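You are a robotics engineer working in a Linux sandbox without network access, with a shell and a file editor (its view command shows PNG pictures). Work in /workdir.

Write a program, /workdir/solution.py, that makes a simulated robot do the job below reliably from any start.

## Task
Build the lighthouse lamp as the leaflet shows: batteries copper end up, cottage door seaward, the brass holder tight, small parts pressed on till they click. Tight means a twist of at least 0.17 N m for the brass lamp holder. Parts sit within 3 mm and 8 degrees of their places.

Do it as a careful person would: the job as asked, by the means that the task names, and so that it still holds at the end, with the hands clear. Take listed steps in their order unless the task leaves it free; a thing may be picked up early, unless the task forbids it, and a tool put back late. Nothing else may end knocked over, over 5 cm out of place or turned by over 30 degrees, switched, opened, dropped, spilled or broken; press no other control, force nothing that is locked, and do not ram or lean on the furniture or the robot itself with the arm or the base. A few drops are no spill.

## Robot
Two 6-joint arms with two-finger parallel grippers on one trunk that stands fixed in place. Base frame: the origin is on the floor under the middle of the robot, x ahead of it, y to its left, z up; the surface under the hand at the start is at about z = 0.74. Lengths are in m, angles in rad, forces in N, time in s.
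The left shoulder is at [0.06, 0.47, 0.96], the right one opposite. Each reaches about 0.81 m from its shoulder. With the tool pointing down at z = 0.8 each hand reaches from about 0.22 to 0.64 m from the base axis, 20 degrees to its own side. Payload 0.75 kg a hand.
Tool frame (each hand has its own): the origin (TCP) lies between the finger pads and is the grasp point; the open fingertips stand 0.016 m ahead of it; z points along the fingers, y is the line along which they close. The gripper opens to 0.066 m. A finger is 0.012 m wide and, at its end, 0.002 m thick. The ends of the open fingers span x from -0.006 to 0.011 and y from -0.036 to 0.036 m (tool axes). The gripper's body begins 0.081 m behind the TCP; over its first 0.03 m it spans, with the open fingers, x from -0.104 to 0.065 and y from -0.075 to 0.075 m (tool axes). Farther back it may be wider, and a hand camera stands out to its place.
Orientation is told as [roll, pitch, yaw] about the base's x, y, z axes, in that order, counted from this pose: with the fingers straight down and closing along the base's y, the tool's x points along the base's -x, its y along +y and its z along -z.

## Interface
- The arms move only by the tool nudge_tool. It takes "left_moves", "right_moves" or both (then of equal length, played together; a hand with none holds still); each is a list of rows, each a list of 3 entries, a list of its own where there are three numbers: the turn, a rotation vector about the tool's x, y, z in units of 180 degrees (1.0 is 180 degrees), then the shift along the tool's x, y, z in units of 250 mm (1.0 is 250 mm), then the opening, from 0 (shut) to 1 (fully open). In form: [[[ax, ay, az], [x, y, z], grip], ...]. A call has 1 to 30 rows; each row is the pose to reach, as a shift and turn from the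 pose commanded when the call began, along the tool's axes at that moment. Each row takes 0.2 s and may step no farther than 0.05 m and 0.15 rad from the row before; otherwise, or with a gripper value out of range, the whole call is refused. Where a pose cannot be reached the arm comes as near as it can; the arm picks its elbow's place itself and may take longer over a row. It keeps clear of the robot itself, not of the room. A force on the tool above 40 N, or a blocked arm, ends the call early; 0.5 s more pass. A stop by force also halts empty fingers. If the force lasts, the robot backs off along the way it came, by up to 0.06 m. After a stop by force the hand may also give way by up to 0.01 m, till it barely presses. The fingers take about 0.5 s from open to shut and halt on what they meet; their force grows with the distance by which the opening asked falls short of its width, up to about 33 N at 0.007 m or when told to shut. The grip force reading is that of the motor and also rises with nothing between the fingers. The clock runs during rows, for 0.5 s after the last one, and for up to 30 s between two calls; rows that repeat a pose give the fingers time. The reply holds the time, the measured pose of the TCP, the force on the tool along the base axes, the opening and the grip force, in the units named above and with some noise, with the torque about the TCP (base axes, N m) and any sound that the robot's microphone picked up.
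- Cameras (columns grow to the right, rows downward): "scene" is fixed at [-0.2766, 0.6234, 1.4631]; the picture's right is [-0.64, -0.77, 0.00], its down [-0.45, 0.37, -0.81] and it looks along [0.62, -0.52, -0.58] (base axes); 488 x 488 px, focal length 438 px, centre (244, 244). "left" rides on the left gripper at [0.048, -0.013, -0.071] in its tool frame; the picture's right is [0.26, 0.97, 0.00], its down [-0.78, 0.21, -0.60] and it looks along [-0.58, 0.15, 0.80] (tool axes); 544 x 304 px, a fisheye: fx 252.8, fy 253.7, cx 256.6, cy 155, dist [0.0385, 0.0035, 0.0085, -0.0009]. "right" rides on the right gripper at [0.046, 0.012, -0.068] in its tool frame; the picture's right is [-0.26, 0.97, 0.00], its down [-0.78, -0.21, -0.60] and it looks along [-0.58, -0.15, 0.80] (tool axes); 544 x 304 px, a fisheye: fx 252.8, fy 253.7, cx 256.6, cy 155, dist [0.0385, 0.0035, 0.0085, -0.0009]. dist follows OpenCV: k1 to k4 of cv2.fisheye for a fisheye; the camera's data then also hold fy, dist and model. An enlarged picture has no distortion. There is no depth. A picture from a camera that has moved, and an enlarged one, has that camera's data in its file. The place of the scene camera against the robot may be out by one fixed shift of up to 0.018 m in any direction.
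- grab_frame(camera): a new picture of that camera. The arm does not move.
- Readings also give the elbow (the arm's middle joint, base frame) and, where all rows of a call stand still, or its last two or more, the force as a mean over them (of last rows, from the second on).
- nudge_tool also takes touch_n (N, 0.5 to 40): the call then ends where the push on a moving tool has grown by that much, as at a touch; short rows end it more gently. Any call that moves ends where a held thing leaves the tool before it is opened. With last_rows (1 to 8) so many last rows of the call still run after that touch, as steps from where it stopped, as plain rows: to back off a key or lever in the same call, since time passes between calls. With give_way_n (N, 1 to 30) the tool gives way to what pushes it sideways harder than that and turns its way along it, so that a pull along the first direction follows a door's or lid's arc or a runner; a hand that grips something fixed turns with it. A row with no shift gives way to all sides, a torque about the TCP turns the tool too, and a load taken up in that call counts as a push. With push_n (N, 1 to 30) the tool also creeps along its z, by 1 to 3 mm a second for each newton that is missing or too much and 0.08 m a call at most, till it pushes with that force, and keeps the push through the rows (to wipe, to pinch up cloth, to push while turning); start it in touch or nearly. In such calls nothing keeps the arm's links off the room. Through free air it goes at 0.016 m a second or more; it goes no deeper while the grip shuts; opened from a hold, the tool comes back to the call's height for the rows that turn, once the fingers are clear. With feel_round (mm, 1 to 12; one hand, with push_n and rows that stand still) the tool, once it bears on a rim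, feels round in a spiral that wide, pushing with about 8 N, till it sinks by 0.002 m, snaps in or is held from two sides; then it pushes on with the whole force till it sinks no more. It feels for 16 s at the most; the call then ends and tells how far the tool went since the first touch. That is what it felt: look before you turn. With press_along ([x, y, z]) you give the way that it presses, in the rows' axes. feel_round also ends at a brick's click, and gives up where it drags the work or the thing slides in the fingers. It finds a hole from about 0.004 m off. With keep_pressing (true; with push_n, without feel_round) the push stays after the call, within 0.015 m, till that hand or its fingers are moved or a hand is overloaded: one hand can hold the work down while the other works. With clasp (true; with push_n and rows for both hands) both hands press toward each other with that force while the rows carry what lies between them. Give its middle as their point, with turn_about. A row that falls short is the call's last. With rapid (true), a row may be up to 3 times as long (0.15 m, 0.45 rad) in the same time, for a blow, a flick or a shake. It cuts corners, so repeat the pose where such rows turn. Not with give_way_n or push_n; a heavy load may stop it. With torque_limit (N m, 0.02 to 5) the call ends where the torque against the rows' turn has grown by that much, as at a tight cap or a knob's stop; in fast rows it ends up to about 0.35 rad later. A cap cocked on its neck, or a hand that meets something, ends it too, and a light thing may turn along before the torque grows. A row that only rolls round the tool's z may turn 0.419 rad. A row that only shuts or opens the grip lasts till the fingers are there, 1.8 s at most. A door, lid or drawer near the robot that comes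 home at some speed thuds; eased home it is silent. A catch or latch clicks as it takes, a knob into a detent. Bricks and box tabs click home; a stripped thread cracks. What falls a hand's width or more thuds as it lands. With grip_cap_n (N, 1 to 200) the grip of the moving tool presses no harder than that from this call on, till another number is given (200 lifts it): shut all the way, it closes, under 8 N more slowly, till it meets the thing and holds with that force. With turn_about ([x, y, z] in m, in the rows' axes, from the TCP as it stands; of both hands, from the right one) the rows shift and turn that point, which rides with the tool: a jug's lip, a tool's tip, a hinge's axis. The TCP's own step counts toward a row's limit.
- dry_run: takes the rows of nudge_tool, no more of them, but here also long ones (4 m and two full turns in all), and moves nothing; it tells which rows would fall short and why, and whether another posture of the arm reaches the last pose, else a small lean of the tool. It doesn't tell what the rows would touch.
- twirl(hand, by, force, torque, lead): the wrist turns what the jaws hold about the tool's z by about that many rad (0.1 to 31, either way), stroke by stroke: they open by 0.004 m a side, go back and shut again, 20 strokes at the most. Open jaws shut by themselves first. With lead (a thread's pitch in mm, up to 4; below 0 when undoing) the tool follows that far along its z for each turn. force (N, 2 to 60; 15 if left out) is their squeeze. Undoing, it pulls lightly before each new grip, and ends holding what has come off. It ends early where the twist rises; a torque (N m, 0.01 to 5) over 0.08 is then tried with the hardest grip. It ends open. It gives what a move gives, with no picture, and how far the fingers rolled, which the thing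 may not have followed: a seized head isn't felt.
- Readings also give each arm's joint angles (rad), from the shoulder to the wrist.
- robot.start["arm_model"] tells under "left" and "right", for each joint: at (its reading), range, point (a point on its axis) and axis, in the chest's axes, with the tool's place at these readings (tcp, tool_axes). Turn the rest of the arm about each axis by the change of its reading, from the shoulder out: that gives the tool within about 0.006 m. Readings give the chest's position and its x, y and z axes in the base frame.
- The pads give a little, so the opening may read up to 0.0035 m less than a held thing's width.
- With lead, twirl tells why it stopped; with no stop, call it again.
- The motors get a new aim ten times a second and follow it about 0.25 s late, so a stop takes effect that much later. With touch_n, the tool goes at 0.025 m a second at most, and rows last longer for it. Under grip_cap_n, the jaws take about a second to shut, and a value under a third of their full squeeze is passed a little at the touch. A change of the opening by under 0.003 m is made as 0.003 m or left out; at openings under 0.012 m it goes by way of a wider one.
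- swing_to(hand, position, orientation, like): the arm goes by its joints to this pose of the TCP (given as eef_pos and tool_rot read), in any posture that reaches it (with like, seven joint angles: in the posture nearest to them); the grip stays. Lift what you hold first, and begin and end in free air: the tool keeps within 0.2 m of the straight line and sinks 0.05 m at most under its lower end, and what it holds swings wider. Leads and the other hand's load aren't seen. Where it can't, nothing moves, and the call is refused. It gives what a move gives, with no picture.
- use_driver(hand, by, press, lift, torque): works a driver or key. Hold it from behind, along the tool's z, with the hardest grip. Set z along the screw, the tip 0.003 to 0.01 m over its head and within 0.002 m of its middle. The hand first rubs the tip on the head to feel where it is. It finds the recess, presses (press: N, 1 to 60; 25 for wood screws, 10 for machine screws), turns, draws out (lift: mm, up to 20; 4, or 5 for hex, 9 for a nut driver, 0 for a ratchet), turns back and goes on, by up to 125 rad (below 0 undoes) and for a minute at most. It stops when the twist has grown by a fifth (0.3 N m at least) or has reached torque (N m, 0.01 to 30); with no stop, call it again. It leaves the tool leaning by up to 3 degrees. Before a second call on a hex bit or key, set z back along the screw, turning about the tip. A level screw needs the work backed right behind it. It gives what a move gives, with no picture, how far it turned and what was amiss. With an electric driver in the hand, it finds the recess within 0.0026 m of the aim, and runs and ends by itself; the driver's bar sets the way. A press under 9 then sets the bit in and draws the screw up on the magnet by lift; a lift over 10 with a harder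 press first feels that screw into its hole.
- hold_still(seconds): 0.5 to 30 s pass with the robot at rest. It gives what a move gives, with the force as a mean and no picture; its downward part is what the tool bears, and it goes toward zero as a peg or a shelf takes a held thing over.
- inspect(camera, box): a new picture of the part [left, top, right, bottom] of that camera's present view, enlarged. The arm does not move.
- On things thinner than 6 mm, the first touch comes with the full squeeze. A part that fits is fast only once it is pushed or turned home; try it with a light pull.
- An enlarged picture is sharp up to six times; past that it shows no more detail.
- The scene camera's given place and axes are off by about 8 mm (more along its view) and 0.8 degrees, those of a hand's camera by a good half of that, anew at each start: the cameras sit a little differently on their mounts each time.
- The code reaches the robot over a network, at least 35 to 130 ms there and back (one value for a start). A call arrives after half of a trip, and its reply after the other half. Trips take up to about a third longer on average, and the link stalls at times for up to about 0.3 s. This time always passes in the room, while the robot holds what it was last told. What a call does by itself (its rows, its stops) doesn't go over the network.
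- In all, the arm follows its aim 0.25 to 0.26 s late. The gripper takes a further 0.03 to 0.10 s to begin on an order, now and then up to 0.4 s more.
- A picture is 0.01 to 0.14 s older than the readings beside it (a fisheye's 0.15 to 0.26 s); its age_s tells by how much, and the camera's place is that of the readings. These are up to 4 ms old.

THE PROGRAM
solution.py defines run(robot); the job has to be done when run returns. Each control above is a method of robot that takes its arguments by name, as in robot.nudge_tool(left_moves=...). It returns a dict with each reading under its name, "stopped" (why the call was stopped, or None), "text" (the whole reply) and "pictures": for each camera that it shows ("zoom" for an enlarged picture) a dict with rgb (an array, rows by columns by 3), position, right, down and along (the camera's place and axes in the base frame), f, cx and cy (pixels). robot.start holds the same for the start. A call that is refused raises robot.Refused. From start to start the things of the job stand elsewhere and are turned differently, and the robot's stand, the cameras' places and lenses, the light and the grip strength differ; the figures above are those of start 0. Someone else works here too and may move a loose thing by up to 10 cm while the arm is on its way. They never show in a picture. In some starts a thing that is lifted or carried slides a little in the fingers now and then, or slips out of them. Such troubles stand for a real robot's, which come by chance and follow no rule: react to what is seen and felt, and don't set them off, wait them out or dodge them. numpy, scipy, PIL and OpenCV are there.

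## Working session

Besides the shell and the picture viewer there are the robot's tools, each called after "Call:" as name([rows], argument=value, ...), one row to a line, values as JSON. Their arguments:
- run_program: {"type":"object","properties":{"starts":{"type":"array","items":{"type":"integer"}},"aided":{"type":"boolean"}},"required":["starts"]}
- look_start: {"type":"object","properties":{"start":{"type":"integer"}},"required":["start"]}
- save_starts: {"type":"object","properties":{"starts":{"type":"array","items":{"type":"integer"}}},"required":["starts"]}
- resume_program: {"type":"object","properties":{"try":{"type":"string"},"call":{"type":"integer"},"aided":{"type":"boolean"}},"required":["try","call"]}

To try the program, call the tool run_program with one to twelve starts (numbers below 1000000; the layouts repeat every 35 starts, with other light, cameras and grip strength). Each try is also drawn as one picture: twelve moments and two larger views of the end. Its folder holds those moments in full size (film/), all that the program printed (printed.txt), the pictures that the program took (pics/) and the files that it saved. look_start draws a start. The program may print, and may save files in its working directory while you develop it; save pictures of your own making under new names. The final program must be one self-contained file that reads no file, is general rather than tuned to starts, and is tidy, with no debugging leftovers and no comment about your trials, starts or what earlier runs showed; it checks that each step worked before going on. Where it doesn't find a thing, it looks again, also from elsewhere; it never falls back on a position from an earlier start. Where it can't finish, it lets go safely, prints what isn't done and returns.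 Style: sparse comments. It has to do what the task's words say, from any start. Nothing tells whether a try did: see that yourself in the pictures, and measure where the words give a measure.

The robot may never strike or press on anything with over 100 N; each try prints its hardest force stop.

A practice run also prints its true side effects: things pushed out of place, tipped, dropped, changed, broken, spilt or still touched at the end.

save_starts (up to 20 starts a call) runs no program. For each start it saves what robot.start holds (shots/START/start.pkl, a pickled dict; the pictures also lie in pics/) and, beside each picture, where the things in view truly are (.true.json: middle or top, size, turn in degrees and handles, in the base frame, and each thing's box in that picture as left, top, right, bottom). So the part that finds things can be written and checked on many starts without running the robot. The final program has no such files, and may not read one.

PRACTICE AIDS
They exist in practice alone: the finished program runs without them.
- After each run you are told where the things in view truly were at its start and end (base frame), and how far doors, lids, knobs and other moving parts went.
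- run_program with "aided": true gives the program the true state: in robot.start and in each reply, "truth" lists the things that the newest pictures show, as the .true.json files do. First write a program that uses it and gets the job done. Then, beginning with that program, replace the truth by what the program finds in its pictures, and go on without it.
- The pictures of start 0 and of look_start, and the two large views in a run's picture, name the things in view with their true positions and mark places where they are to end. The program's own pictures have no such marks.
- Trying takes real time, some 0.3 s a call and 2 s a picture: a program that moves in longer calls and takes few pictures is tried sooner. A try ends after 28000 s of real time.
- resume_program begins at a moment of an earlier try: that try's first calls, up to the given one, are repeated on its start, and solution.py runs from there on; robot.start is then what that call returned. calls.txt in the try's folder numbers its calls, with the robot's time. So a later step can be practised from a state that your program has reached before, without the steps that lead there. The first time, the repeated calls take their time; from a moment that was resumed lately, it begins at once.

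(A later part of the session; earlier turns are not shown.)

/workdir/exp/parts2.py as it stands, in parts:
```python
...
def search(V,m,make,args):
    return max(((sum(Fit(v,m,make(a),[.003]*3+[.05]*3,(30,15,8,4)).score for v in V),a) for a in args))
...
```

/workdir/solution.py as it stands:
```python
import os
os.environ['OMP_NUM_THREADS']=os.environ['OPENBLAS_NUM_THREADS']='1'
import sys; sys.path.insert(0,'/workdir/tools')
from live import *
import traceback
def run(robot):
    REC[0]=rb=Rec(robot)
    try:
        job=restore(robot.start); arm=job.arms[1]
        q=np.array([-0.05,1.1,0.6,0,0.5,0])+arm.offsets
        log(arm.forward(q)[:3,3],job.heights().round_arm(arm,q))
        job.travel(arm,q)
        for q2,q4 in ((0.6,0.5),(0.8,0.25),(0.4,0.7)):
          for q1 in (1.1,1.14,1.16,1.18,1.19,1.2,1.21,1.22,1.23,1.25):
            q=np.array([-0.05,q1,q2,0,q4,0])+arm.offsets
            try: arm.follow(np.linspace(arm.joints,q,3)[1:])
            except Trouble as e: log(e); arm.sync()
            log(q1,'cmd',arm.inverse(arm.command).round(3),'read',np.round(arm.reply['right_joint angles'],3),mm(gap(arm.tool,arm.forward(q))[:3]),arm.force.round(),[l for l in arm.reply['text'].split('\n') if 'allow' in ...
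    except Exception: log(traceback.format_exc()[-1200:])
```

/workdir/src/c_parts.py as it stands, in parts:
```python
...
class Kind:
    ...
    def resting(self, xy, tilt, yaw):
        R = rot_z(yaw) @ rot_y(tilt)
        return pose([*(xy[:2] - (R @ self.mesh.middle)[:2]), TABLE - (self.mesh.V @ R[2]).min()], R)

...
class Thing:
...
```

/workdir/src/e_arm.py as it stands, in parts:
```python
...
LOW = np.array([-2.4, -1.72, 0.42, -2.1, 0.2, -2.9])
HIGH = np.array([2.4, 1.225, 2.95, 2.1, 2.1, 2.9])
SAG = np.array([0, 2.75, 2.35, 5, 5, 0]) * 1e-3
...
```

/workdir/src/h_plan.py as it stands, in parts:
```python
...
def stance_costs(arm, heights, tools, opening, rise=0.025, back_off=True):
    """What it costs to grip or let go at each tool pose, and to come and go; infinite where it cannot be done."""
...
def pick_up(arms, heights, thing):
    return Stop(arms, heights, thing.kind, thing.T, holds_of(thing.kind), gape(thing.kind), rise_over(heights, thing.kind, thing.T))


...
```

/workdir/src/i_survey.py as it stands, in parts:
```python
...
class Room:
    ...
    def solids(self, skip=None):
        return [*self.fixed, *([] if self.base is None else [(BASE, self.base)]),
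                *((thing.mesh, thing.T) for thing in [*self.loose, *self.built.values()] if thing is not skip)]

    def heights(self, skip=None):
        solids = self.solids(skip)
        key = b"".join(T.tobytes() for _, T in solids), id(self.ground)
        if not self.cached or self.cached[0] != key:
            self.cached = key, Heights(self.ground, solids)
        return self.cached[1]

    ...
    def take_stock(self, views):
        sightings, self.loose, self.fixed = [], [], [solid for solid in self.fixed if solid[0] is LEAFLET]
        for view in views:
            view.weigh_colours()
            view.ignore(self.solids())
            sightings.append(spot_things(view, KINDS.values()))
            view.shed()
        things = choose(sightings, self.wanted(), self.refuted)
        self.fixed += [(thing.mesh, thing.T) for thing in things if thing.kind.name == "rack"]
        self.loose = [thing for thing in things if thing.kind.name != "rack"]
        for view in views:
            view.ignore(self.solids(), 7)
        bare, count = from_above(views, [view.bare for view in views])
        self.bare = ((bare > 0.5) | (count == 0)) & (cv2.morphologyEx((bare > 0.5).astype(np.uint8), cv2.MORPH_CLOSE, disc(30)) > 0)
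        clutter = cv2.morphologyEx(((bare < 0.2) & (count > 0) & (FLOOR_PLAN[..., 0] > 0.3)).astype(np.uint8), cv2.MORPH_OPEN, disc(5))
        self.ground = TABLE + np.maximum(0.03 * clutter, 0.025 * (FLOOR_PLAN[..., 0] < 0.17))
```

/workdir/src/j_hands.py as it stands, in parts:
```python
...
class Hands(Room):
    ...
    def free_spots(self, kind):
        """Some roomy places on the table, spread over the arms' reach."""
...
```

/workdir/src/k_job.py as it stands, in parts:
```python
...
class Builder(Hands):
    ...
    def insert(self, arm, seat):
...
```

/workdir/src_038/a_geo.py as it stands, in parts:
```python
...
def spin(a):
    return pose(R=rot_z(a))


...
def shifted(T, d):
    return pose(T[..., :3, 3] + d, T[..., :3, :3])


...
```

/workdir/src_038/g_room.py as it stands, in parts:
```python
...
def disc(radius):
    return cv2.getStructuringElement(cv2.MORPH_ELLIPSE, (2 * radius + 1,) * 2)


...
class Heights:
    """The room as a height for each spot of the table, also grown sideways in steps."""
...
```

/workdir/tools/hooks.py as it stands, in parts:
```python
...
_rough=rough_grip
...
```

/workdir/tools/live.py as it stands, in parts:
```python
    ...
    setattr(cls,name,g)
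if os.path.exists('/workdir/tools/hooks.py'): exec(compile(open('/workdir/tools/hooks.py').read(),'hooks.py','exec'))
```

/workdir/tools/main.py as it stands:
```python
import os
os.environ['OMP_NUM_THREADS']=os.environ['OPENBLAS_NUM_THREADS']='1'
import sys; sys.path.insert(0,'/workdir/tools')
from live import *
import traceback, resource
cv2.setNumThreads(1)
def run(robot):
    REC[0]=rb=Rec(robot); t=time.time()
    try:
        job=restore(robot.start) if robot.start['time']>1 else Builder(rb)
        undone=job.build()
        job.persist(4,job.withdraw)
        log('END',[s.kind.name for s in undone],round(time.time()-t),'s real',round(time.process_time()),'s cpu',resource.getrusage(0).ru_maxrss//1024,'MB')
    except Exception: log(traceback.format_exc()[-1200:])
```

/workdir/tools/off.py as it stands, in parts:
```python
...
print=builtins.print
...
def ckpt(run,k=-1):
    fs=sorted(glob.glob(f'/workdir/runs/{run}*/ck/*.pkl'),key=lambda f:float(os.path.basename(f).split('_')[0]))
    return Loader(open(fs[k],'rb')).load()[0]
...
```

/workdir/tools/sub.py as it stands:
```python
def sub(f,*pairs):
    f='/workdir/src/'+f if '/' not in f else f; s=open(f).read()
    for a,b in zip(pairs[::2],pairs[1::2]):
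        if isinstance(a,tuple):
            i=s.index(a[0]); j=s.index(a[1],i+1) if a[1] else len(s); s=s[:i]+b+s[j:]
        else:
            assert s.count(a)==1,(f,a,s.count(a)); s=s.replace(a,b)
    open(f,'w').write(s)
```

View /workdir/v/g.png

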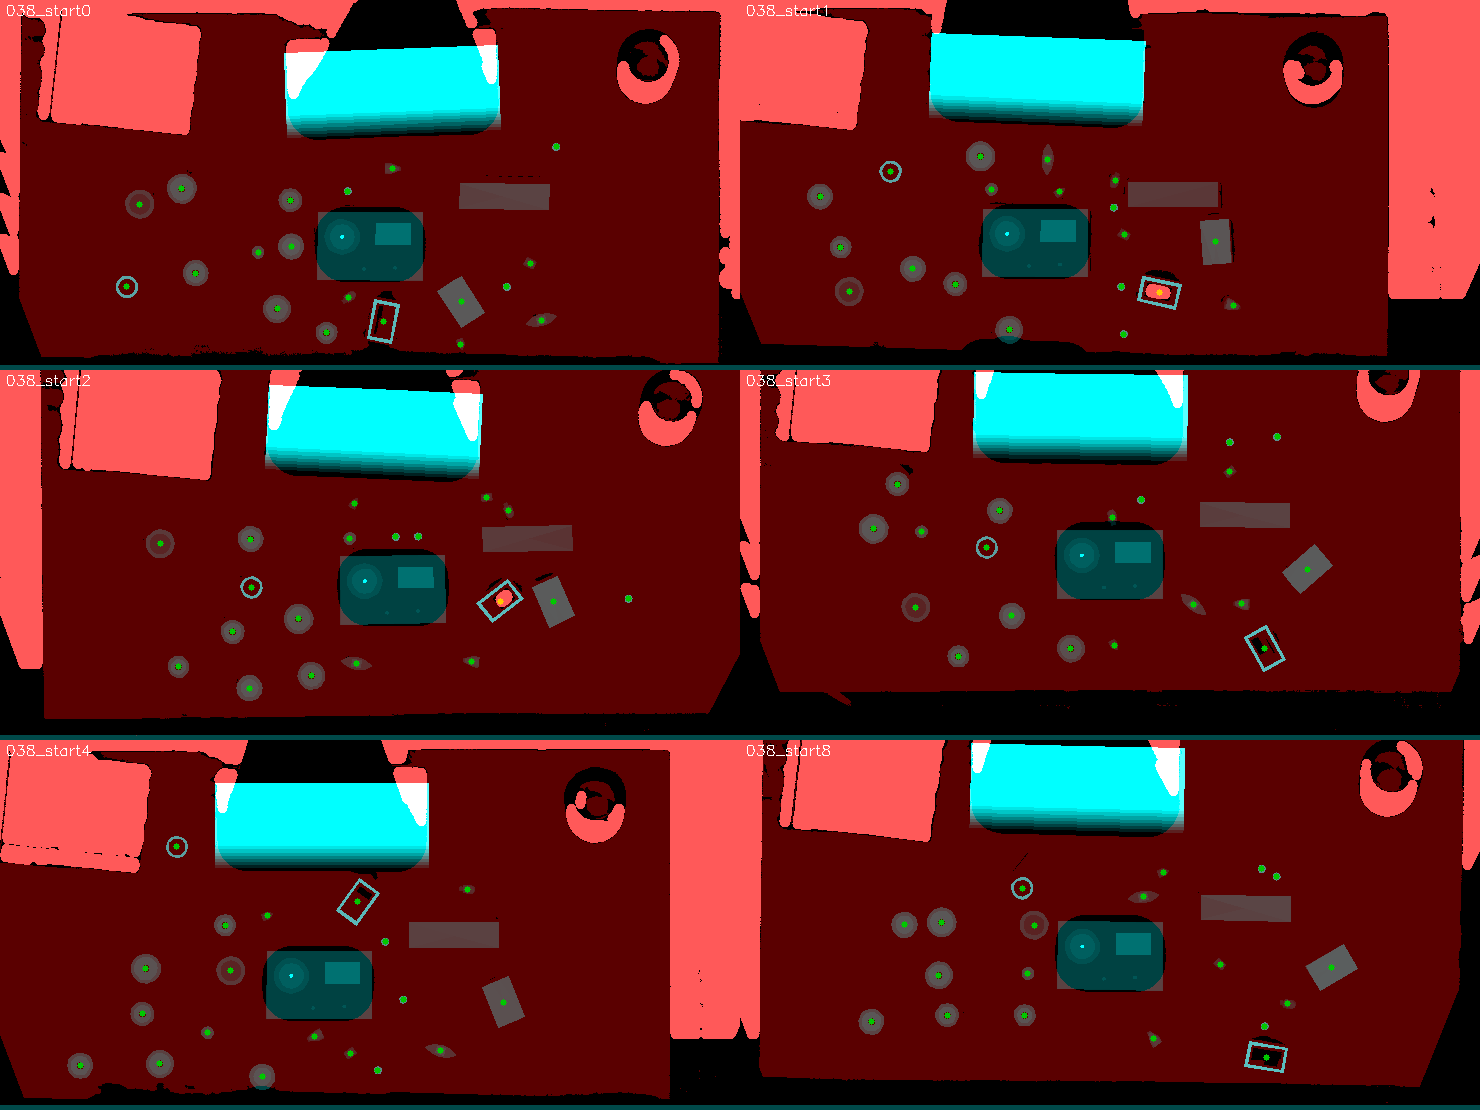

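```bash
cd /workdir && python3 - <<'E'
import sys; sys.path.insert(0,'/workdir/tools')
from sub import sub
sub('i_survey.py','''        clutter = cv2.morphologyEx(((bare < 0.2) & (count > 0) & (FLOOR_PLAN[..., 0] > 0.3)).astype(np.uint8), cv2.MORPH_OPEN, disc(5))
''','''        unknown = (bare < 0.2) & (count > 0) & (FLOOR_PLAN[..., 0] > 0.3) & (Heights(FLOOR_PLAN[..., 2], self.solids()).grown[..., 4] < TABLE + 0.04)
        clutter = cv2.morphologyEx(unknown.astype(np.uint8), cv2.MORPH_OPEN, disc(5))
''')
E
cat > exp/cover.py <<'E'
import sys; sys.path.insert(0,'/workdir/tools')
from off import *
import live
job=ckpt('038_start0',0); job.fixed=[]; job.ground=FLOOR_PLAN[...,2].copy(); job.base=shifted(job.base,np.array([0,.35,0]))
arm=job.arms[1]
for name,tilt in (('bulb',90),('finial',90),('buoy',110),('chimney',90),('boat',0),('cottage',0),('roof',0),('ring 59',0),('holder',0),('gallery',0),('battery',0),('glass',0)):
    kind=KINDS[name]; print(name)
    for d in (0.66,0.69,0.71,0.73,0.75):
        row=''
        for off in range(0,181 if tilt else 91 if kind.turns else 1,15):
            th=Thing(kind,kind.resting(arm.shoulder+d*np.array([math.cos(.3),math.sin(.3),0]),math.radians(tilt),.3+math.radians(off))); job.loose=[th]
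            if np.isfinite(pick_up([arm],job.heights(th),th).costs.min()): row+='P'; continue
            r=live._rough([arm],job.heights(),th)
            if not r: row+='.'; continue
            hold=inv(r[1])@th.T; job.loose=[]; spots=np.array(job.free_spots(kind))
            tools=shifted(spin(np.radians(np.arange(0,360,15)))@shifted(th.T,-th.middle*(1,1,0)),spots[:,None]*(1,1,0)+UP*.0005)@inv(hold)
            row+=str(np.isfinite(stance_costs(arm,job.heights(),tools,r[2])).any(1).sum())
        print('  ',d,row,end='')
    print()
E
python3 exp/cover.py
```

```text
bulb
   0.66 PPPP54445PPPP   0.69 PPP5555555PPP   0.71 PP55555555PPP   0.73 55555555555PP   0.75 .............
finial
   0.66 PPPP54445PPPP   0.69 PPP5555555PPP   0.71 PP555555555PP   0.73 .............   0.75 .............
buoy
   0.66 PPPP54445PPPP   0.69 PPP5555555PPP   0.71 PPP55555555PP   0.73 5P55555555555   0.75 .............
chimney
   0.66 PPPP54445PPPP   0.69 PPP5555555PPP   0.71 PP55555555PPP   0.73 55555555555P5   0.75 .............
boat
   0.66 PPPP544   0.69 PPP5555   0.71 PPP5555   0.73 PP55555   0.75 .......
cottage
   0.66 PPPP554   0.69 PPPP555   0.71 PPP5555   0.73 PP55555   0.75 5P55555
roof
   0.66 PPPP555   0.69 PPP5555   0.71 PPP55..   0.73 PP55...   0.75 555....
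ring 59
   0.66 P   0.69 P   0.71 P   0.73 P   0.75 .
holder
   0.66 P   0.69 P   0.71 P   0.73 P   0.75 .
gallery
   0.66 P   0.69 P   0.71 P   0.73 P   0.75 .
battery
   0.66 P   0.69 P   0.71 P   0.73 P   0.75 .
glass
   0.66 P   0.69 P   0.71 P   0.73 P   0.75 P
```

```bash
cd /workdir && sed -i 's/HIGH = np.array(\[2.4, 1.225,/HIGH = np.array([2.4, 1.24,/' src/e_arm.py && cp tools/main.py solution.py && python3 -c "
import sys; sys.path.insert(0,'tools')
import live" && cat tools/digest.py
```

```text
"""digest.py RUN : the setbacks and the end of each try"""
import sys,glob,re,itertools
for d in sorted(glob.glob(f'/workdir/runs/{sys.argv[1]}*'),key=lambda d:int(d.split('start')[1])):
    try: L=open(d+'/log.txt').read().split('\n')
    except Exception: print(d,'no log'); continue
    out=[]; last=''
    for l in L:
        n,_,t=l.partition(' '); t=t.strip()
        if t.startswith('FOUND') and not t.startswith('FOUND 19'): out.append(t[:8])
        if t.startswith('PRINT'): out.append(n+' '+t.replace('PRINT ','').replace('Setback: the ','').rstrip('.'))
        if t.startswith('REPLY') and 'snap' not in t: out.append(n+' '+t[6:90])
        if t.startswith('END'): out.append(re.sub(r"\[('[a-z 0-9]+').*\]",r'\1...',t))
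        if 'Traceback' in l: out.append(' / '.join(L[-5:])[:400])
    g=[(k,list(v)) for k,v in itertools.groupby(out,lambda s:s.partition(' ')[2])]
    enters=[l.split()[2] for l in L if ' ENTER ' in l]
    print(d.split('/')[-1],'| plans',sum(' PLAN ' in l for l in L),'| re-enters',sum(e!='0' for e in enters),'|','; '.join(v[0]+(f' x{len(v)}' if len(v)>1 else '') for k,v in g)[:int(sys.argv[2]) if len(sys.argv)>2 else 700])
```

Call:
run_program(starts=[1,2,7,8])

```text
start 1: the program ran to its end; ended at 2576 s after 1493 calls; force stops 1, the hardest at 43 N; side effects: none; picture: runs/040_start1/film.png
truly, at the start (base frame, m): tower ring middle [0.583, 0.261, 0.754], turned -14.0 degrees; tower ring middle [0.236, 0.201, 0.754], turned -34.0 degrees; tower ring middle [0.499, 0.581, 0.754], turned -4.0 degrees; tower ring middle [0.327, 0.309, 0.754], turned 2.0 degrees; tower ring middle [0.398, 0.54, 0.754], turned 44.0 degrees; night light battery middle [0.228, -0.027, 0.765], turned -49.0 degrees; night light battery middle [0.481, -0.005, 0.765], turned -42.0 degrees; night light battery middle [0.323, -0.021, 0.765], turned -134.0 degrees; lighthouse gallery middle [0.309, 0.521, 0.749], turned 133.0 degrees; lantern glass middle [0.549, 0.442, 0.767], turned 35.0 degrees; lantern dome middle [0.355, 0.395, 0.759], turned -51.0 degrees; toy cottage middle [0.313, -0.096, 0.769], turned -102.0 degrees; cottage roof middle [0.415, -0.207, 0.758], turned 4.0 degrees; brass lamp holder middle [0.517, 0.239, 0.751], turned -80.0 degrees; night light bulb middle [0.538, -0.004, 0.748], turned 164.0 degrees; brass finial middle [0.512, 0.101, 0.747], turned -48.0 degrees
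truly, at the end (base frame, m): tower ring middle [0.435, 0.207, 0.782], turned -77.0 degrees; tower ring middle [0.435, 0.206, 0.804], turned 9.0 degrees; tower ring middle [0.435, 0.205, 0.826], turned -172.0 degrees; tower ring middle [0.435, 0.205, 0.848], turned 20.0 degrees; tower ring middle [0.435, 0.205, 0.87], turned -45.0 degrees; night light battery middle [0.436, 0.084, 0.787], turned 32.0 degrees; night light battery middle [0.438, 0.128, 0.787], turned 57.0 degrees; night light battery middle [0.437, 0.106, 0.787], turned -141.0 degrees; lighthouse gallery middle [0.435, 0.206, 0.887], turned 141.0 degrees; lantern glass middle [0.549, 0.442, 0.767], turned 35.0 degrees; lantern dome middle [0.355, 0.395, 0.759], turned -51.0 degrees; toy cottage middle [0.437, 0.104, 0.791], turned -92.0 degrees; cottage roof middle [0.436, 0.104, 0.832], turned -92.0 degrees; brass lamp holder middle [0.435, 0.207, 0.901], turned -59.0 degrees; night light bulb middle [0.435, 0.207, 0.92], turned -82.0 degrees; brass finial middle [0.439, 0.449, 0.747], turned -33.0 degrees

start 2: the program ran to its end; ended at 2556 s after 1539 calls; force stops 0; side effects: none; picture: runs/040_start2/film.png
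truly, at the start (base frame, m): tower ring middle [0.404, 0.139, 0.754], turned 101.0 degrees; tower ring middle [0.29, 0.115, 0.754], turned -61.0 degrees; tower ring middle [0.564, 0.233, 0.754], turned 18.0 degrees; tower ring middle [0.379, 0.271, 0.754], turned 68.0 degrees; tower ring middle [0.311, 0.381, 0.754], turned -51.0 degrees; night light battery middle [0.437, -0.521, 0.765], turned -3.0 degrees; night light battery middle [0.565, -0.1, 0.765], turned -65.0 degrees; night light battery middle [0.565, -0.056, 0.765], turned 116.0 degrees; lighthouse gallery middle [0.556, 0.414, 0.749], turned -99.0 degrees; lantern glass middle [0.47, 0.233, 0.767], turned 100.0 degrees; lantern dome middle [0.267, 0.238, 0.759], turned 149.0 degrees; toy cottage middle [0.436, -0.264, 0.769], turned -52.0 degrees; cottage roof middle [0.435, -0.372, 0.758], turned -157.0 degrees; brass lamp holder middle [0.563, 0.035, 0.751], turned 26.0 degrees; night light bulb middle [0.616, -0.282, 0.748], turned -161.0 degrees; brass finial middle [0.633, 0.027, 0.747], turned -32.0 degrees
truly, at the end (base frame, m): tower ring middle [0.475, 0.009, 0.782], turned -34.0 degrees; tower ring middle [0.474, 0.009, 0.804], turned -10.0 degrees; tower ring middle [0.473, 0.008, 0.826], turned 21.0 degrees; tower ring middle [0.474, 0.009, 0.848], turned 174.0 degrees; tower ring middle [0.474, 0.009, 0.87], turned 41.0 degrees; lighthouse gallery middle [0.475, 0.01, 0.887], turned -28.0 degrees; lantern glass middle [0.475, 0.01, 0.917], turned -21.0 degrees; lantern dome middle [0.475, 0.011, 0.956], turned -109.0 degrees; toy cottage middle [0.484, -0.093, 0.791], turned -88.0 degrees; cottage roof middle [0.483, -0.093, 0.832], turned -88.0 degrees; brass lamp holder middle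 [0.475, 0.009, 0.901], turned 109.0 degrees; brass finial middle [0.633, 0.027, 0.747], turned -32.0 degrees; toy buoy middle [0.413, -0.037, 0.777], turned 178.0 degrees; chimney pot middle [0.483, -0.093, 0.853], turned -93.0 degrees; toy boat middle [0.418, -0.099, 0.773], turned 91.0 degrees

start 7: the program ran to its end; ended at 1893 s after 1027 calls; force stops 7, the hardest at 45 N; side effects: none; picture: runs/040_start7/film.png
truly, at the start (base frame, m): tower ring middle [0.401, 0.564, 0.754], turned 170.0 degrees; tower ring middle [0.316, 0.051, 0.754], turned 86.0 degrees; tower ring middle [0.463, 0.446, 0.754], turned 93.0 degrees; tower ring middle [0.275, 0.396, 0.754], turned -179.0 degrees; tower ring middle [0.308, 0.236, 0.754], turned 122.0 degrees; night light battery middle [0.644, -0.048, 0.765], turned -98.0 degrees; night light battery middle [0.343, -0.207, 0.765], turned -21.0 degrees; night light battery middle [0.267, -0.174, 0.765], turned 24.0 degrees; lighthouse gallery middle [0.594, 0.396, 0.749], turned -162.0 degrees; lantern glass middle [0.488, 0.323, 0.767], turned -17.0 degrees; lantern dome middle [0.408, 0.269, 0.759], turned 99.0 degrees; toy cottage middle [0.448, -0.117, 0.769], turned -105.0 degrees; cottage roof middle [0.458, -0.291, 0.758], turned 43.0 degrees; brass lamp holder middle [0.588, 0.137, 0.751], turned 64.0 degrees; night light bulb middle [0.54, -0.037, 0.748], turned 79.0 degrees; brass finial middle [0.606, 0.272, 0.747], turned -64.0 degrees
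truly, at the end (base frame, m): tower ring middle [0.482, 0.156, 0.782], turned 149.0 degrees; tower ring middle [0.482, 0.157, 0.804], turned 85.0 degrees; tower ring middle [0.482, 0.158, 0.826], turned -125.0 degrees; tower ring middle [0.483, 0.158, 0.848], turned -131.0 degrees; tower ring middle [0.483, 0.158, 0.87], turned -177.0 degrees; lighthouse gallery middle [0.483, 0.157, 0.887], turned 64.0 degrees; lantern glass middle [0.482, 0.158, 0.917], turned 121.0 degrees; lantern dome middle [0.482, 0.158, 0.956], turned -22.0 degrees; toy cottage middle [0.486, 0.054, 0.791], turned -91.0 degrees; cottage roof middle [0.487, 0.053, 0.832], turned -91.0 degrees; brass lamp holder middle [0.482, 0.156, 0.901], turned -10.0 degrees; night light bulb middle [0.482, 0.156, 0.919], turned -113.0 degrees; brass finial middle [0.482, 0.158, 0.977], turned 60.0 degrees; toy buoy middle [0.417, 0.114, 0.777], turned -155.0 degrees; chimney pot middle [0.487, 0.053, 0.853], turned -103.0 degrees; toy boat middle [0.418, 0.052, 0.773], turned -92.0 degrees

start 8: the program ran to its end; ended at 1849 s after 1019 calls; force stops 0; side effects: none; picture: runs/040_start8/film.png
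truly, at the start (base frame, m): tower ring middle [0.524, 0.337, 0.754], turned -3.0 degrees; tower ring middle [0.416, 0.341, 0.754], turned -67.0 degrees; tower ring middle [0.324, 0.477, 0.754], turned -21.0 degrees; tower ring middle [0.337, 0.323, 0.754], turned 77.0 degrees; tower ring middle [0.339, 0.17, 0.754], turned 86.0 degrees; night light battery middle [0.636, -0.298, 0.765], turned -162.0 degrees; night light battery middle [0.324, -0.31, 0.765], turned 75.0 degrees; night light battery middle [0.62, -0.333, 0.765], turned -58.0 degrees; lighthouse gallery middle [0.52, 0.153, 0.749], turned 1.0 degrees; lantern glass middle [0.594, 0.177, 0.767], turned -41.0 degrees; lantern dome middle [0.516, 0.414, 0.759], turned -98.0 degrees; toy cottage middle [0.264, -0.317, 0.769], turned -99.0 degrees; cottage roof middle [0.442, -0.445, 0.758], turned -59.0 degrees; brass lamp holder middle [0.423, 0.164, 0.751], turned -163.0 degrees; night light bulb middle [0.369, -0.359, 0.748], turned -99.0 degrees; brass finial middle [0.629, -0.103, 0.747], turned -68.0 degrees
truly, at the end (base frame, m): tower ring middle [0.471, 0.07, 0.782], turned -144.0 degrees; tower ring middle [0.471, 0.07, 0.804], turned -32.0 degrees; tower ring middle [0.471, 0.071, 0.826], turned 91.0 degrees; tower ring middle [0.47, 0.072, 0.848], turned 167.0 degrees; tower ring middle [0.471, 0.071, 0.87], turned -146.0 degrees; night light battery middle [0.491, -0.03, 0.787], turned 1.0 degrees; lighthouse gallery middle [0.471, 0.071, 0.887], turned 133.0 degrees; lantern glass middle [0.471, 0.071, 0.917], turned 82.0 degrees; lantern dome middle [0.47, 0.072, 0.956], turned 106.0 degrees; toy cottage middle [0.492, -0.03, 0.791], turned -82.0 degrees; cottage roof middle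 [0.491, -0.029, 0.832], turned -82.0 degrees; brass lamp holder middle [0.472, 0.07, 0.901], turned -113.0 degrees; night light bulb middle [0.472, 0.07, 0.919], turned -91.0 degrees; brass finial middle [0.47, 0.072, 0.977], turned -113.0 degrees; toy buoy middle [0.415, 0.017, 0.777], turned 72.0 degrees; chimney pot middle [0.491, -0.029, 0.853], turned -83.0 degrees
```

```bash
cd /workdir; python3 tools/digest.py 040 1800
```

```text
040_start1 | plans 24 | re-enters 2 | 213 buoy has moved x2; 431 nudge_tool stopped in row 6 (left hand): the held thing left the tool; the commanded; 431 left arm was held up; 800 nudge_tool stopped in row 3 (left hand): the force on the tool passed its limit at 4; 803 bulb has not clicked; 807 bulb is not on its peg; 880 bulb is not to be found x3; 1084 bulb cannot be brought to its place x2; 1220 bulb is not to be found x5; END 'bulb'... 3713 s real 357 s cpu 356 MB
040_start2 | plans 32 | re-enters 1 | 196 buoy has moved; 759 finial cannot be brought to its place x4; 1035 finial is not where it was x3; 1263 finial cannot be brought to its place x4; 1538 finial has moved; END 'finial'... 3733 s real 339 s cpu 362 MB
040_start7 | plans 26 | re-enters 5 | 101 holder is not where it was; 194 buoy has moved x2; 379 nudge_tool stopped in row 3 (left hand): the force on the tool passed its limit at 4; 382 chimney has not clicked; 401 nudge_tool stopped in row 4 (left hand): the force on the tool passed its limit at 4; 404 chimney has not clicked; 420 nudge_tool stopped in row 3 (left hand): the force on the tool passed its limit at 4; 423 chimney has not clicked; 442 nudge_tool stopped in row 4 (left hand): the force on the tool passed its limit at 4; 445 chimney has not clicked; 460 nudge_tool stopped in row 5 (left hand): the force on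 the tool passed its limit at 4; 463 chimney has not clicked; 481 nudge_tool stopped in row 4 (left hand): the force on the tool passed its limit at 4; 484 chimney has not clicked; 500 nudge_tool stopped in row 4 (left hand): the force on the tool passed its limit at 4; 503 chimney has not clicked; 921 glass is not where it was; END [] 3433 s real 215 s cpu 381 MB
040_start8 | plans 27 | re-enters 1 | 230 buoy has moved; 419 nudge_tool stopped in row 4 (left hand): the held thing left the tool; the commanded; 419 left arm was held up; 767 base is not where it was; 824 finial cannot be brought to its place x2; END [] 3309 s real 206 s cpu 355 MB
```

```bash
cd /workdir && awk '$1>=770 && $1<=808' runs/040_start1/log.txt | grep -v "line z" | cut -c1-190; echo; awk '$1>=356 && $1<=402 || $1>=484 && $1<=520' runs/040_start7/log.txt | grep -v "line z" | cut -c1-170
```

```text
770   hold 0.91 321 w 14.7 [2.0, 0.1, 0.3] [0.3, 0.1, 0.1] at [6.9, 0.9, 14.0] lean 68
771   base 0.0 0 [0.0, 0.0, 0.0] [0.0, 0.0, 0.0]
773   hold 0.92 323 w 14.7 [0.0, 0.0, -0.1] [0.3, -0.1, 0.1] at [6.9, 0.9, 13.9] lean 67
773   base 0.0 0 [0.0, 0.0, 0.0] [0.0, 0.0, 0.0]
777     sink z 197.3 err [-1.7, -1.0, -4.6] [-0.5, 0.3, 0.1] [0.0, 3.0, 2.0]
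777   ENTER 0 True [-1.7, -1.0, -0.6] [-0.5, 0.3, 0.1] [0.0, 3.0, 2.0]
778     press 4 z 192.8 err [-1.4, -0.3, -0.4] [-0.0, 0.3, 0.0] [4.0, 5.0, 7.0] w 14.7
779     press 8 z 192.4 err [-1.5, -0.6, 0.0] [0.1, -0.2, 0.0] [4.0, 6.0, 8.0] w 14.7
780     press 12 z 192.5 err [-1.9, -0.8, -0.2] [0.1, -0.5, 0.0] [6.0, 10.0, 11.0] w 14.7
781     press 1 z 192.3 err [-0.1, -0.4, 0.4] [0.2, 0.2, -0.3] [9.0, 14.0, 2.0] w 14.7
782   hold 0.86 147 w 14.7 [-0.5, -0.1, 0.7] [-0.1, -1.8, 0.9] at [6.5, 0.8, 14.6] lean 68
782   HOME True 0.1 []
785   SEATED bulb 0.93 [6.6, 2.4, -3.5] [-0.5, 0.3, 0.0] []
785   OVER left [ 0.  0. -1.]
792     press 6 z 209.5 err [-0.3, -0.3, -0.3] [0.0, 0.0, -0.3] [-0.0, 0.0, 7.0] w 10.4
793     press 10 z 209.2 err [-0.6, -0.3, -0.4] [0.0, 0.2, -0.1] [0.0, -0.0, 12.0] w 10.5
794     press 14 z 208.7 err [-0.9, -0.2, -0.2] [0.0, 0.2, -0.2] [0.0, 0.0, 16.0] w 10.7
795     press 18 z 208.5 err [-0.6, -0.2, -0.0] [0.0, 0.2, -0.2] [1.0, -0.0, 22.0] w 10.6
796     press 22 z 208.5 err [-0.6, -0.2, -0.0] [0.0, 0.2, -0.2] [-2.0, 1.0, 22.0] w 10.6
797     press 26 z 208.5 err [-0.5, -0.1, -0.1] [0.0, 0.2, -0.2] [-0.0, 0.0, 28.0] w 10.7
798     press 30 z 208.4 err [-0.5, 0.0, 0.0] [0.0, 0.2, -0.2] [-0.0, -0.0, 31.0] w 10.6
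799     press 34 z 208.4 err [-0.4, 0.0, -0.0] [0.0, 0.2, -0.2] [-1.0, 1.0, 34.0] w 10.7
800    REPLY nudge_tool stopped in row 3 (left hand): the force on the tool passed its limit at 43 N (the readings are from after the stop); the commanded pose is now the measured one stoppe
800     press 46 z 208.4 err [-0.3, -0.2, 0.6] [-0.1, 0.1, -0.3] [-1.0, -0.0, 5.0] w 10.5
802     press 1 z 209.4 err [0.0, 0.1, 0.3] [-0.1, -0.1, -0.1] [0.0, -1.0, 2.0] w 10.2
803   TROUBLE in fill : the bulb has not clicked
803 PRINT Setback: the bulb has not clicked.
805   base 0.81 179 [5.3, 2.3, -0.6] [0.2, 0.2, -1.8]
805   OVER left [ 0.  0. -1.]
807   TROUBLE in fill : the bulb is not on its peg
807 PRINT Setback: the bulb is not on its peg.

356     press 12 z 123.5 err [-0.3, 0.2, -1.1] [-0.3, -0.3, -0.0] [1.0, 3.0, 14.0] w 13.8
357     press 1 z 122.4 err [0.1, 0.4, 0.5] [-0.3, -0.1, 0.1] [-1.0, -1.0, 3.0] w 13.8
358   hold 0.97 140 w 13.8 [-0.8, 0.1, -0.2] [-0.2, -0.6, 0.2] at [3.1, 0.0, 12.6] lean 67
358   HOME True 1.1 []
361   SEATED chimney 0.99 [-2.5, -2.6, 1.1] [-0.1, 0.3, 0.0] []
361   OVER left [ 0.    0.17 -0.98]
371     press 6 z 140.6 err [-0.0, 1.2, -0.1] [0.1, 0.1, 0.0] [-2.0, 3.0, 9.0] w 6.0
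372     press 10 z 140.5 err [-0.5, 3.4, -1.1] [0.6, 0.3, 0.0] [-1.0, 1.0, 15.0] w 6.2
373     press 14 z 139.4 err [-0.4, 3.3, -0.1] [0.6, 0.3, 0.0] [-5.0, 5.0, 16.0] w 6.2
374     press 18 z 139.3 err [-0.2, 3.2, -0.1] [0.6, 0.3, 0.0] [-1.0, 2.0, 21.0] w 6.2
375     press 22 z 139.2 err [-0.2, 3.3, -0.0] [0.7, 0.2, 0.0] [-2.0, 4.0, 23.0] w 6.2
376     press 26 z 139.2 err [0.2, 3.3, -0.3] [0.5, 0.1, 0.0] [1.0, -0.0, 30.0] w 6.2
377     press 30 z 138.9 err [0.1, 3.5, 0.1] [0.6, 0.2, 0.0] [-3.0, 3.0, 29.0] w 6.2
378     press 34 z 139.0 err [0.5, 3.2, -0.2] [0.5, 0.1, 0.0] [0.0, 0.0, 37.0] w 6.2
379    REPLY nudge_tool stopped in row 3 (left hand): the force on the tool passed its limit at 42 N (the readings are from after the stop); the commanded pose is now the
379     press 46 z 138.8 err [0.9, 3.1, 1.2] [0.4, -0.0, 0.1] [-1.0, 1.0, 6.0] w 6.0
381     press 1 z 140.7 err [0.3, -0.2, -0.0] [-0.0, -0.2, 0.0] [0.0, -1.0, 4.0] w 6.0
382   TROUBLE in fill : the chimney has not clicked
382 PRINT Setback: the chimney has not clicked.
384   base 0.94 350 [0.4, 0.7, 0.1] [0.1, -0.0, -0.0]
384   OVER left [ 0.   -0.17 -0.98]
393     press 6 z 140.9 err [0.2, 0.4, -0.3] [-0.0, 0.1, -0.0] [1.0, -2.0, 12.0] w 5.7
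394     press 10 z 140.6 err [-2.0, 1.1, -0.8] [0.2, 0.6, -0.1] [-2.0, 2.0, 12.0] w 5.5
395     press 14 z 139.8 err [-1.8, 1.1, -0.1] [0.2, 0.6, -0.1] [-2.0, 2.0, 17.0] w 5.5
396     press 18 z 139.7 err [-1.7, 1.2, -0.1] [0.2, 0.5, 0.0] [-3.0, 3.0, 20.0] w 5.5
397     press 22 z 139.6 err [-1.7, 1.2, -0.1] [0.2, 0.6, 0.1] [1.0, -1.0, 25.0] w 5.3
398     press 26 z 139.5 err [-1.8, 1.4, 0.1] [0.1, 0.6, 0.1] [-1.0, 2.0, 28.0] w 5.3
399     press 30 z 139.6 err [-1.7, 1.4, -0.2] [0.0, 0.5, 0.1] [0.0, -0.0, 32.0] w 5.3
400     press 34 z 139.4 err [-1.5, 1.4, -0.1] [0.0, 0.5, 0.3] [-1.0, 1.0, 38.0] w 5.1
401    REPLY nudge_tool stopped in row 4 (left hand): the force on the tool passed its limit at 42 N (the readings are from after the stop); the commanded pose is now the
401     press 46 z 139.3 err [-0.6, 0.7, 1.4] [-0.2, 0.3, 0.4] [3.0, -2.0, 5.0] w 5.5
484   TROUBLE in fill : the chimney has not clicked
484 PRINT Setback: the chimney has not clicked.
486   base 0.82 290 [-0.6, -0.7, -0.2] [-0.3, 0.0, -0.1]
486   OVER left [ 0.    0.17 -0.98]
493     press 6 z 140.7 err [-0.9, 1.8, -0.3] [0.1, 0.4, 0.1] [-2.0, 2.0, 10.0] w 4.6
494     press 10 z 140.4 err [-0.6, 3.1, -0.7] [0.5, 0.4, 0.0] [-0.0, 1.0, 14.0] w 4.6
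495     press 14 z 139.7 err [-0.4, 3.3, -0.4] [0.4, 0.3, 0.1] [-3.0, 3.0, 18.0] w 4.8
496     press 18 z 139.3 err [-0.7, 3.4, -0.1] [0.5, 0.4, 0.0] [-2.0, 2.0, 22.0] w 4.8
497     press 22 z 139.2 err [-0.9, 3.5, -0.0] [0.8, 0.3, 0.0] [-7.0, 6.0, 23.0] w 4.6
498     press 26 z 139.2 err [-1.0, 3.6, 0.1] [0.8, 0.3, 0.0] [-2.0, 2.0, 29.0] w 4.6
499     press 30 z 139.3 err [-1.1, 3.7, -0.0] [0.9, 0.3, 0.0] [-5.0, 5.0, 29.0] w 4.6
500    REPLY nudge_tool stopped in row 4 (left hand): the force on the tool passed its limit at 41 N (the readings are from after the stop); the commanded pose is now the
500     press 34 z 139.3 err [-0.3, 2.8, 0.9] [0.6, 0.0, 0.1] [2.0, -2.0, 7.0] w 4.6
502     press 1 z 140.6 err [-0.5, 0.8, 0.3] [0.1, 0.1, -0.1] [-4.0, 4.0, -0.0] w 4.6
503   TROUBLE in fill : the chimney has not clicked
503 PRINT Setback: the chimney has not clicked.
505   base 0.93 338 [0.6, 0.9, 0.3] [0.1, -0.1, 0.1]
505   OVER left [ 0.   -0.17 -0.98]
513     press 6 z 140.7 err [-0.2, 1.4, -0.2] [0.0, 0.2, 0.1] [-2.0, 3.0, 8.0] w 4.8
514     press 10 z 140.5 err [-1.0, 1.3, -0.5] [0.0, 0.4, 0.2] [-2.0, 2.0, 13.0] w 4.8
515     press 14 z 140.0 err [-1.1, 1.5, -0.4] [0.1, 0.5, 0.2] [-1.0, 1.0, 18.0] w 5.1
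516     press 18 z 139.6 err [-1.2, 1.5, -0.0] [0.2, 0.6, 0.3] [-4.0, 5.0, 20.0] w 4.8
517     press 22 z 139.6 err [-1.0, 1.7, -0.1] [0.2, 0.6, 0.4] [-4.0, 5.0, 24.0] w 4.6
518    REPLY nudge_tool None heard: snap
518     press 26 z 139.5 err [-0.2, 2.0, -0.5] [0.2, 0.4, 0.1] [2.0, -1.0, 29.0] w 4.6
519     press 1 z 139.0 err [-0.0, -0.3, 1.8] [0.1, 0.1, 0.1] [-4.0, 5.0, -0.0] w 5.1
```

```bash
cd /workdir && cat > tools/clicks.py <<'E'
import sys,glob,re
for d in sorted(sum((glob.glob(f'/workdir/runs/{r}*') for r in sys.argv[1:]),[])):
    try: L=open(d+'/log.txt').read().split('\n')
    except Exception: continue
    out=[]; name=None; over=None
    for i,l in enumerate(L):
        m=re.search(r'PLAN (\w+)',l)
        if m: name=m[1]; over=None
        if 'OVER' in l: over=round(abs(float(l.split('[')[1].split()[1]))*57)
        if 'heard: snap' in l:
            n=L[i+1]; m=re.search(r'press (\d+).*err \[(.*?)\].*\] \[.*?\] ',n)
            f=re.findall(r'\[(.*?)\]',n)
            out.append(f"{name}:{m[1] if m else n.split()[1]}/{f[2].split(', ')[2][:-2] if len(f)>2 else ''}"+('g' if over is None else f'(l{over})'))
        if 'has not clicked' in l and 'PRINT' in l: out.append(name+':NO')
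    print(d.split('/')[-1],' '.join(out))
E
python3 tools/clicks.py 03 040 | grep ":"; awk '$1>=700 && $1<=760' runs/040_start1/log.txt | grep "TWIST\|locate\|STROKE\|base" | cut -c1-120 | tail -8;  awk '$1>=640 && $1<=772' runs/040_start8/log.txt | grep "TWIST\|locate\|STROKE\|base" | cut -c1-120 | tail -14
```

```text
030_start5 chimney:NO chimney:NO chimney:30/35(l10)
036_start5 finial:14/16(l15)
038_start1 buoy:8/6g boat:8/8g chimney:sink/4g
038_start2 buoy:8/10g boat:8/9g
038_start4 buoy:sink/5g boat:sink/6g chimney:14/17(l5) bulb:12/14g finial:22/21(l5)
038_start6 buoy:4/5g boat:sink/4g chimney:18/20(l5) bulb:NO bulb:18/20(l0) finial:12/16g
038_start8 buoy:sink/1g
040_start1 buoy:8/12g boat:8/11g chimney:10/11(l0) bulb:NO
040_start2 buoy:8/8g boat:8/11g chimney:1/2g bulb:12/13g
040_start7 buoy:4/7g boat:sink/2g chimney:NO chimney:NO chimney:NO chimney:NO chimney:NO chimney:NO chimney:NO chimney:26/29(l10) bulb:26/29(l5) finial:12/16g
040_start8 buoy:4/4g boat:sink/5g chimney:sink/4g bulb:14/16(l10) finial:34/34(l15)
715   TWIST [0.04 3.14] w 22.1 29.9 []
718   locate [5.5, 2.3, -2.6]
732   TWIST [0.04 3.14] w 22.1 30.3 []
735   locate [6.4, 2.6, -3.2]
749   TWIST [0.06 3.14] w 22.2 29.8 []
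752   locate [7.2, 2.3, -3.7]
756   TWIST [0.29 0.39] w 22.2 30.4 []
759   locate [8.0, 1.9, -3.4]
659   locate [-4.8, 10.1, -2.3]
669   TWIST [0.   2.27] w 22.1 33.3 []
672   locate [-5.2, 11.6, -2.9]
684   TWIST [0.01 2.27] w 22.8 33.2 []
687   locate [-5.9, 12.7, -3.0]
697   TWIST [0.   2.27] w 22.1 32.4 []
700   locate [-6.5, 13.8, -3.1]
712   TWIST [0.29 1.14] w 22.1 32.8 []
715   locate [-5.6, 14.5, -3.2]
728   base 0.0 0 [0.0, 0.0, 0.0] [0.0, 0.0, 0.0]
730   base 0.0 0 [0.0, 0.0, 0.0] [0.0, 0.0, 0.0]
767   base 0.4 106 [0.0, -0.6, 0.0] [0.0, 0.1, 0.4]
767   TROUBLE in fill : the base is not where it was
767 PRINT Setback: the base is not where it was.
```

```bash
cd /workdir && awk '$1>=419 && $1<=462' runs/040_start1/log.txt | cut -c1-150 | head -32; echo; awk '$1>=410 && $1<=430' runs/040_start8/log.txt | cut -c1-150 | head -20
```

```text
419     press 6 z 140.2 err [0.3, -1.0, -0.3] [-0.0, -0.2, -0.1] [1.0, -1.0, 9.0] w 4.6
420    REPLY nudge_tool None heard: snap
420     press 10 z 139.9 err [0.2, -0.5, -1.0] [0.0, -0.1, -0.2] [1.0, -0.0, 11.0] w 4.6
421     press 1 z 138.9 err [-0.1, -0.1, 0.2] [-0.0, -0.0, 0.0] [-1.0, 1.0, 3.0] w 4.6
423 CHECKPOINT 8 chimney t 816.3
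423 PLAN ring 59 [586.0, 255.0, 755.0] 0 left lean 45 halt None 0.2s
425   refit ring 59 True 0.93 [1.0, 1.0, -0.6] [-0.4, 0.0, 0.0]
429     line z 46.7 err [-0.6, 0.2, -0.8] [-0.1, -0.2, 0.2] [4.0, -0.0, -3.0]
430   hold 0.9 518 w 56.0 [-0.4, -1.2, -0.7] [0.3, -0.0, 0.1] at [4.5, -1.2, 8.4] lean 46
431    REPLY nudge_tool stopped in row 6 (left hand): the held thing left the tool; the commanded pose is now the measured one heard: thud | stopped i
431   TROUBLE in fill : the left arm was held up
431 PRINT Setback: the left arm was held up.
434   base 0.81 408 [0.6, 1.4, 0.9] [-0.0, -0.0, 0.1]
436   SOUGHT [('ring 59', [561.0, 235.0, 755.0], 0, np.float64(0.85))] missing []
436 PLAN ring 59 [561.0, 235.0, 755.0] 0 left lean 38 halt None 0.1s
438   refit ring 59 True 0.87 [0.3, 0.2, -0.6] [-0.1, -0.1, 0.0]
442     line z 60.4 err [0.5, 0.0, -0.9] [0.1, 0.1, 0.3] [7.0, -2.0, -3.0]
443   hold 0.95 555 w 55.7 [0.7, -1.3, -0.2] [-0.1, 0.2, -0.1] at [4.7, -1.3, 11.4] lean 38
445   hold 0.97 577 w 55.7 [0.0, 0.0, -0.0] [-0.2, 0.0, -0.2] at [4.7, -1.2, 11.4] lean 38
446   base 0.8 228 [0.6, -0.3, 1.4] [-0.1, -0.1, -0.1]
447     line z 193.3 err [1.1, 0.1, 0.4] [0.0, -0.1, -0.1] [-3.0, 1.0, -0.0]
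448     line z 70.9 err [-0.8, -0.6, 1.2] [-0.1, 0.2, -0.2] [1.0, 0.0, 1.0]
449   hold 0.97 559 w 55.7 [0.0, 0.0, -0.0] [-0.1, 0.0, -0.1] at [4.7, -1.2, 11.4] lean 39
449   base 0.8 111 [0.1, 0.8, 0.7] [-0.0, 0.0, -0.2]
450     line z 61.8 err [-1.4, -0.7, -0.7] [0.2, 0.4, 0.0] [-1.0, 0.0, 1.0]
451     line z 61.3 err [0.2, 0.3, -1.1] [0.1, 0.0, 0.3] [1.0, -1.0, 1.0]
452     sink z 54.8 err [-1.0, 1.6, -2.1] [-0.1, 0.4, -0.0] [-2.0, 0.0, 2.0]
452   ENTER 0 True [-1.0, 1.6, -0.1] [-0.1, 0.4, -0.0] [-2.0, 0.0, 2.0]
453     press 4 z 52.7 err [-0.7, 1.8, -0.2] [-0.3, 0.2, -0.2] [0.0, 1.0, 11.0] w 55.6
454     press 8 z 52.6 err [-0.7, 1.8, 0.0] [-0.2, 0.2, -0.2] [0.0, 1.0, 15.0] w 55.6
455     press 1 z 52.6 err [-0.1, -0.1, 0.0] [-0.0, -0.0, -0.0] [3.0, -1.0, 5.0] w 55.6
456   hold 0.97 560 w 55.6 [-0.2, -0.0, 0.2] [0.1, 0.3, 0.2] at [4.5, -1.2, 11.6] lean 39

410   SEATED ring 55 0.96 [-0.6, 0.9, 0.6] [0.0, -0.2, 0.0] []
411 CHECKPOINT 10 ring 55 t 774.7
411 HAUL finial [635.0, -107.0, 746.0] 90 None 0.2s
411 PLAN ring 51 [335.0, 476.0, 754.0] 0 left lean 23 halt None 0.3s
413   refit ring 51 True 0.85 [0.8, 0.3, 0.5] [-0.2, -0.2, 0.0]
417     line z 50.8 err [0.3, -0.2, 0.2] [0.2, -0.0, -0.1] [2.0, 1.0, -3.0]
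418   hold 0.95 590 w 46.4 [-1.5, 1.1, 0.6] [0.1, 0.0, -0.2] at [2.0, 1.1, 13.5] lean 22
419    REPLY nudge_tool stopped in row 4 (left hand): the held thing left the tool; the commanded pose is now the measured one stopped in row 4 (left 
419   TROUBLE in fill : the left arm was held up
419 PRINT Setback: the left arm was held up.
422   base 0.94 378 [-0.6, 0.5, 0.5] [0.2, -0.1, -0.4]
424   SOUGHT [('ring 51', [377.0, 464.0, 755.0], 0, np.float64(0.81))] missing []
424 PLAN ring 51 [377.0, 464.0, 755.0] 0 left lean 30 halt None 0.3s
426   refit ring 51 True 0.86 [1.0, 0.3, -0.3] [-0.3, -0.3, 0.0]
430     line z 50.5 err [-0.6, -1.2, 0.9] [-0.4, -0.0, -0.1] [3.0, 1.0, -3.0]
```

```bash
cd /workdir && grep "finial\|HAUL" runs/040_start2/log.txt | grep -v "TROUBLE\|FOUND" | cut -c1-170 | head -24; echo;  grep "finial\|HAUL\|UNLOAD" runs/040_start8/log.txt | grep -v "TROUBLE\|FOUND" | cut -c1-170 | head -24; echo; grep "SOUGHT\|HAUL\|UNLOAD" runs/040_start[17]/log.txt | cut -c10-190 | head -20
```

```text
99 HAUL chimney [644.0, -234.0, 747.0] 90 ('right', 'lean', 23, 'closing', array([-0.  , -0.03, -1.  ]), 'at', [3.0, 1.0, 10.0], 0.034) 0.3s
117 HAUL finial [633.0, 31.0, 746.0] 90 None 0.3s
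144 HAUL finial [633.0, 31.0, 746.0] 90 None 0.3s
169 HAUL finial [633.0, 31.0, 746.0] 90 None 0.3s
194 HAUL finial [633.0, 31.0, 746.0] 90 None 0.3s
233 HAUL finial [633.0, 31.0, 746.0] 90 None 0.3s
256 HAUL finial [633.0, 31.0, 746.0] 90 None 0.3s
285 HAUL finial [633.0, 31.0, 746.0] 90 None 0.3s
308 HAUL finial [633.0, 31.0, 746.0] 90 None 0.3s
337 HAUL finial [633.0, 31.0, 746.0] 90 None 0.3s
362 HAUL finial [633.0, 31.0, 746.0] 90 None 0.3s
389 HAUL finial [633.0, 31.0, 746.0] 90 None 0.3s
413 HAUL finial [633.0, 31.0, 746.0] 90 None 0.3s
440 HAUL finial [633.0, 31.0, 746.0] 90 None 0.3s
463 HAUL finial [633.0, 31.0, 746.0] 90 None 0.3s
492 HAUL finial [633.0, 31.0, 746.0] 90 None 0.3s
682 HAUL finial [633.0, 31.0, 746.0] 90 None 0.3s
709 HAUL finial [633.0, 31.0, 746.0] 90 None 0.3s
737 HAUL finial [633.0, 31.0, 746.0] 90 None 0.3s
759 PLAN finial [633.0, 31.0, 746.0] 90 NONE 0.0s
759 HAUL finial [633.0, 31.0, 746.0] 90 None 0.2s
759 PRINT Setback: the finial cannot be brought to its place.
828   SOUGHT [('finial', [631.0, 31.0, 747.0], 90, np.float64(0.9))] missing []
828 PLAN finial [631.0, 31.0, 747.0] 90 NONE 0.0s

99 HAUL boat [586.0, -66.0, 751.0] 1 ('right', 'lean', -23, 'closing', array([-0.98, -0.2 , -0.01]), 'at', [1.0, -2.0, 4.0], 0.066) 0.5s
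108   UNLOAD boat w 18.7
116 HAUL finial [635.0, -107.0, 746.0] 90 None 0.3s
141 HAUL finial [635.0, -107.0, 746.0] 90 None 0.3s
167 HAUL finial [635.0, -107.0, 746.0] 90 None 0.2s
198 HAUL finial [635.0, -107.0, 746.0] 90 None 0.2s
256 HAUL finial [635.0, -107.0, 746.0] 90 None 0.3s
279 HAUL finial [635.0, -107.0, 746.0] 90 None 0.3s
308 HAUL finial [635.0, -107.0, 746.0] 90 None 0.3s
334 HAUL finial [635.0, -107.0, 746.0] 90 None 0.3s
357 HAUL finial [635.0, -107.0, 746.0] 90 None 0.3s
385 HAUL finial [635.0, -107.0, 746.0] 90 None 0.2s
411 HAUL finial [635.0, -107.0, 746.0] 90 None 0.2s
447 HAUL finial [635.0, -107.0, 746.0] 90 None 0.2s
471 HAUL finial [635.0, -107.0, 746.0] 90 None 0.3s
495 HAUL finial [635.0, -107.0, 746.0] 90 None 0.3s
522 HAUL finial [635.0, -107.0, 746.0] 90 None 0.2s
716 HAUL finial [635.0, -107.0, 746.0] 90 None 0.3s
755 HAUL finial [635.0, -107.0, 746.0] 90 None 0.3s
768   UNLOAD glass w 39.8
801 HAUL finial [635.0, -107.0, 746.0] 90 None 0.5s
824 PLAN finial [635.0, -107.0, 746.0] 90 NONE 0.0s
824 HAUL finial [635.0, -107.0, 746.0] 90 None 0.3s
824 PRINT Setback: the finial cannot be brought to its place.

start1/log.txt:100 HAUL bulb [538.0, -9.0, 747.0] 90 ('right', 'lean', -30, 'closing', array([ 0.  ,  0.05, -1.  ]), 'at', [3.0, -2.0, 15.0], 0.05) 0.3s
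start1/log.txt:110   UNLOAD bulb w 28.8
start1/log.txt:117 HAUL finial [514.0, 97.0, 747.0] 90 ('left', 'lean', 7, 'closing', array([0.  , 1.  , 0.03]), 'at', [4.0, -0.0, 8.0], 0.034) 0.3s
start1/log.txt:125   UNLOAD finial w 13.1
start1/log.txt:436   SOUGHT [('ring 59', [561.0, 235.0, 755.0], 0, np.float64(0.85))] missing []
start1/log.txt:1084   SOUGHT [('bulb', [817.0, -66.0, 748.0], 90, np.float64(0.41))] missing []
start1/log.txt:1084 HAUL bulb [817.0, -66.0, 748.0] 90 None 0.2s
start1/log.txt:1152   SOUGHT [('bulb', [804.0, -75.0, 747.0], 90, np.float64(0.48))] missing []
start1/log.txt:1152 HAUL bulb [804.0, -75.0, 747.0] 90 None 0.2s
start7/log.txt:99 HAUL holder [589.0, 134.0, 750.0] 0 ('left', 'lean', 15, 'closing', array([ 0.65,  0.76, -0.  ]), 'at', [2.0, -2.0, 6.0], 0.042) 0.3s
start7/log.txt:105   SOUGHT [('holder', [644.0, 118.0, 750.0], 0, np.float64(0.94))] missing []
start7/log.txt:929   SOUGHT [('glass', [490.0, 320.0, 769.0], 1, np.float64(0.65))] missing []
```

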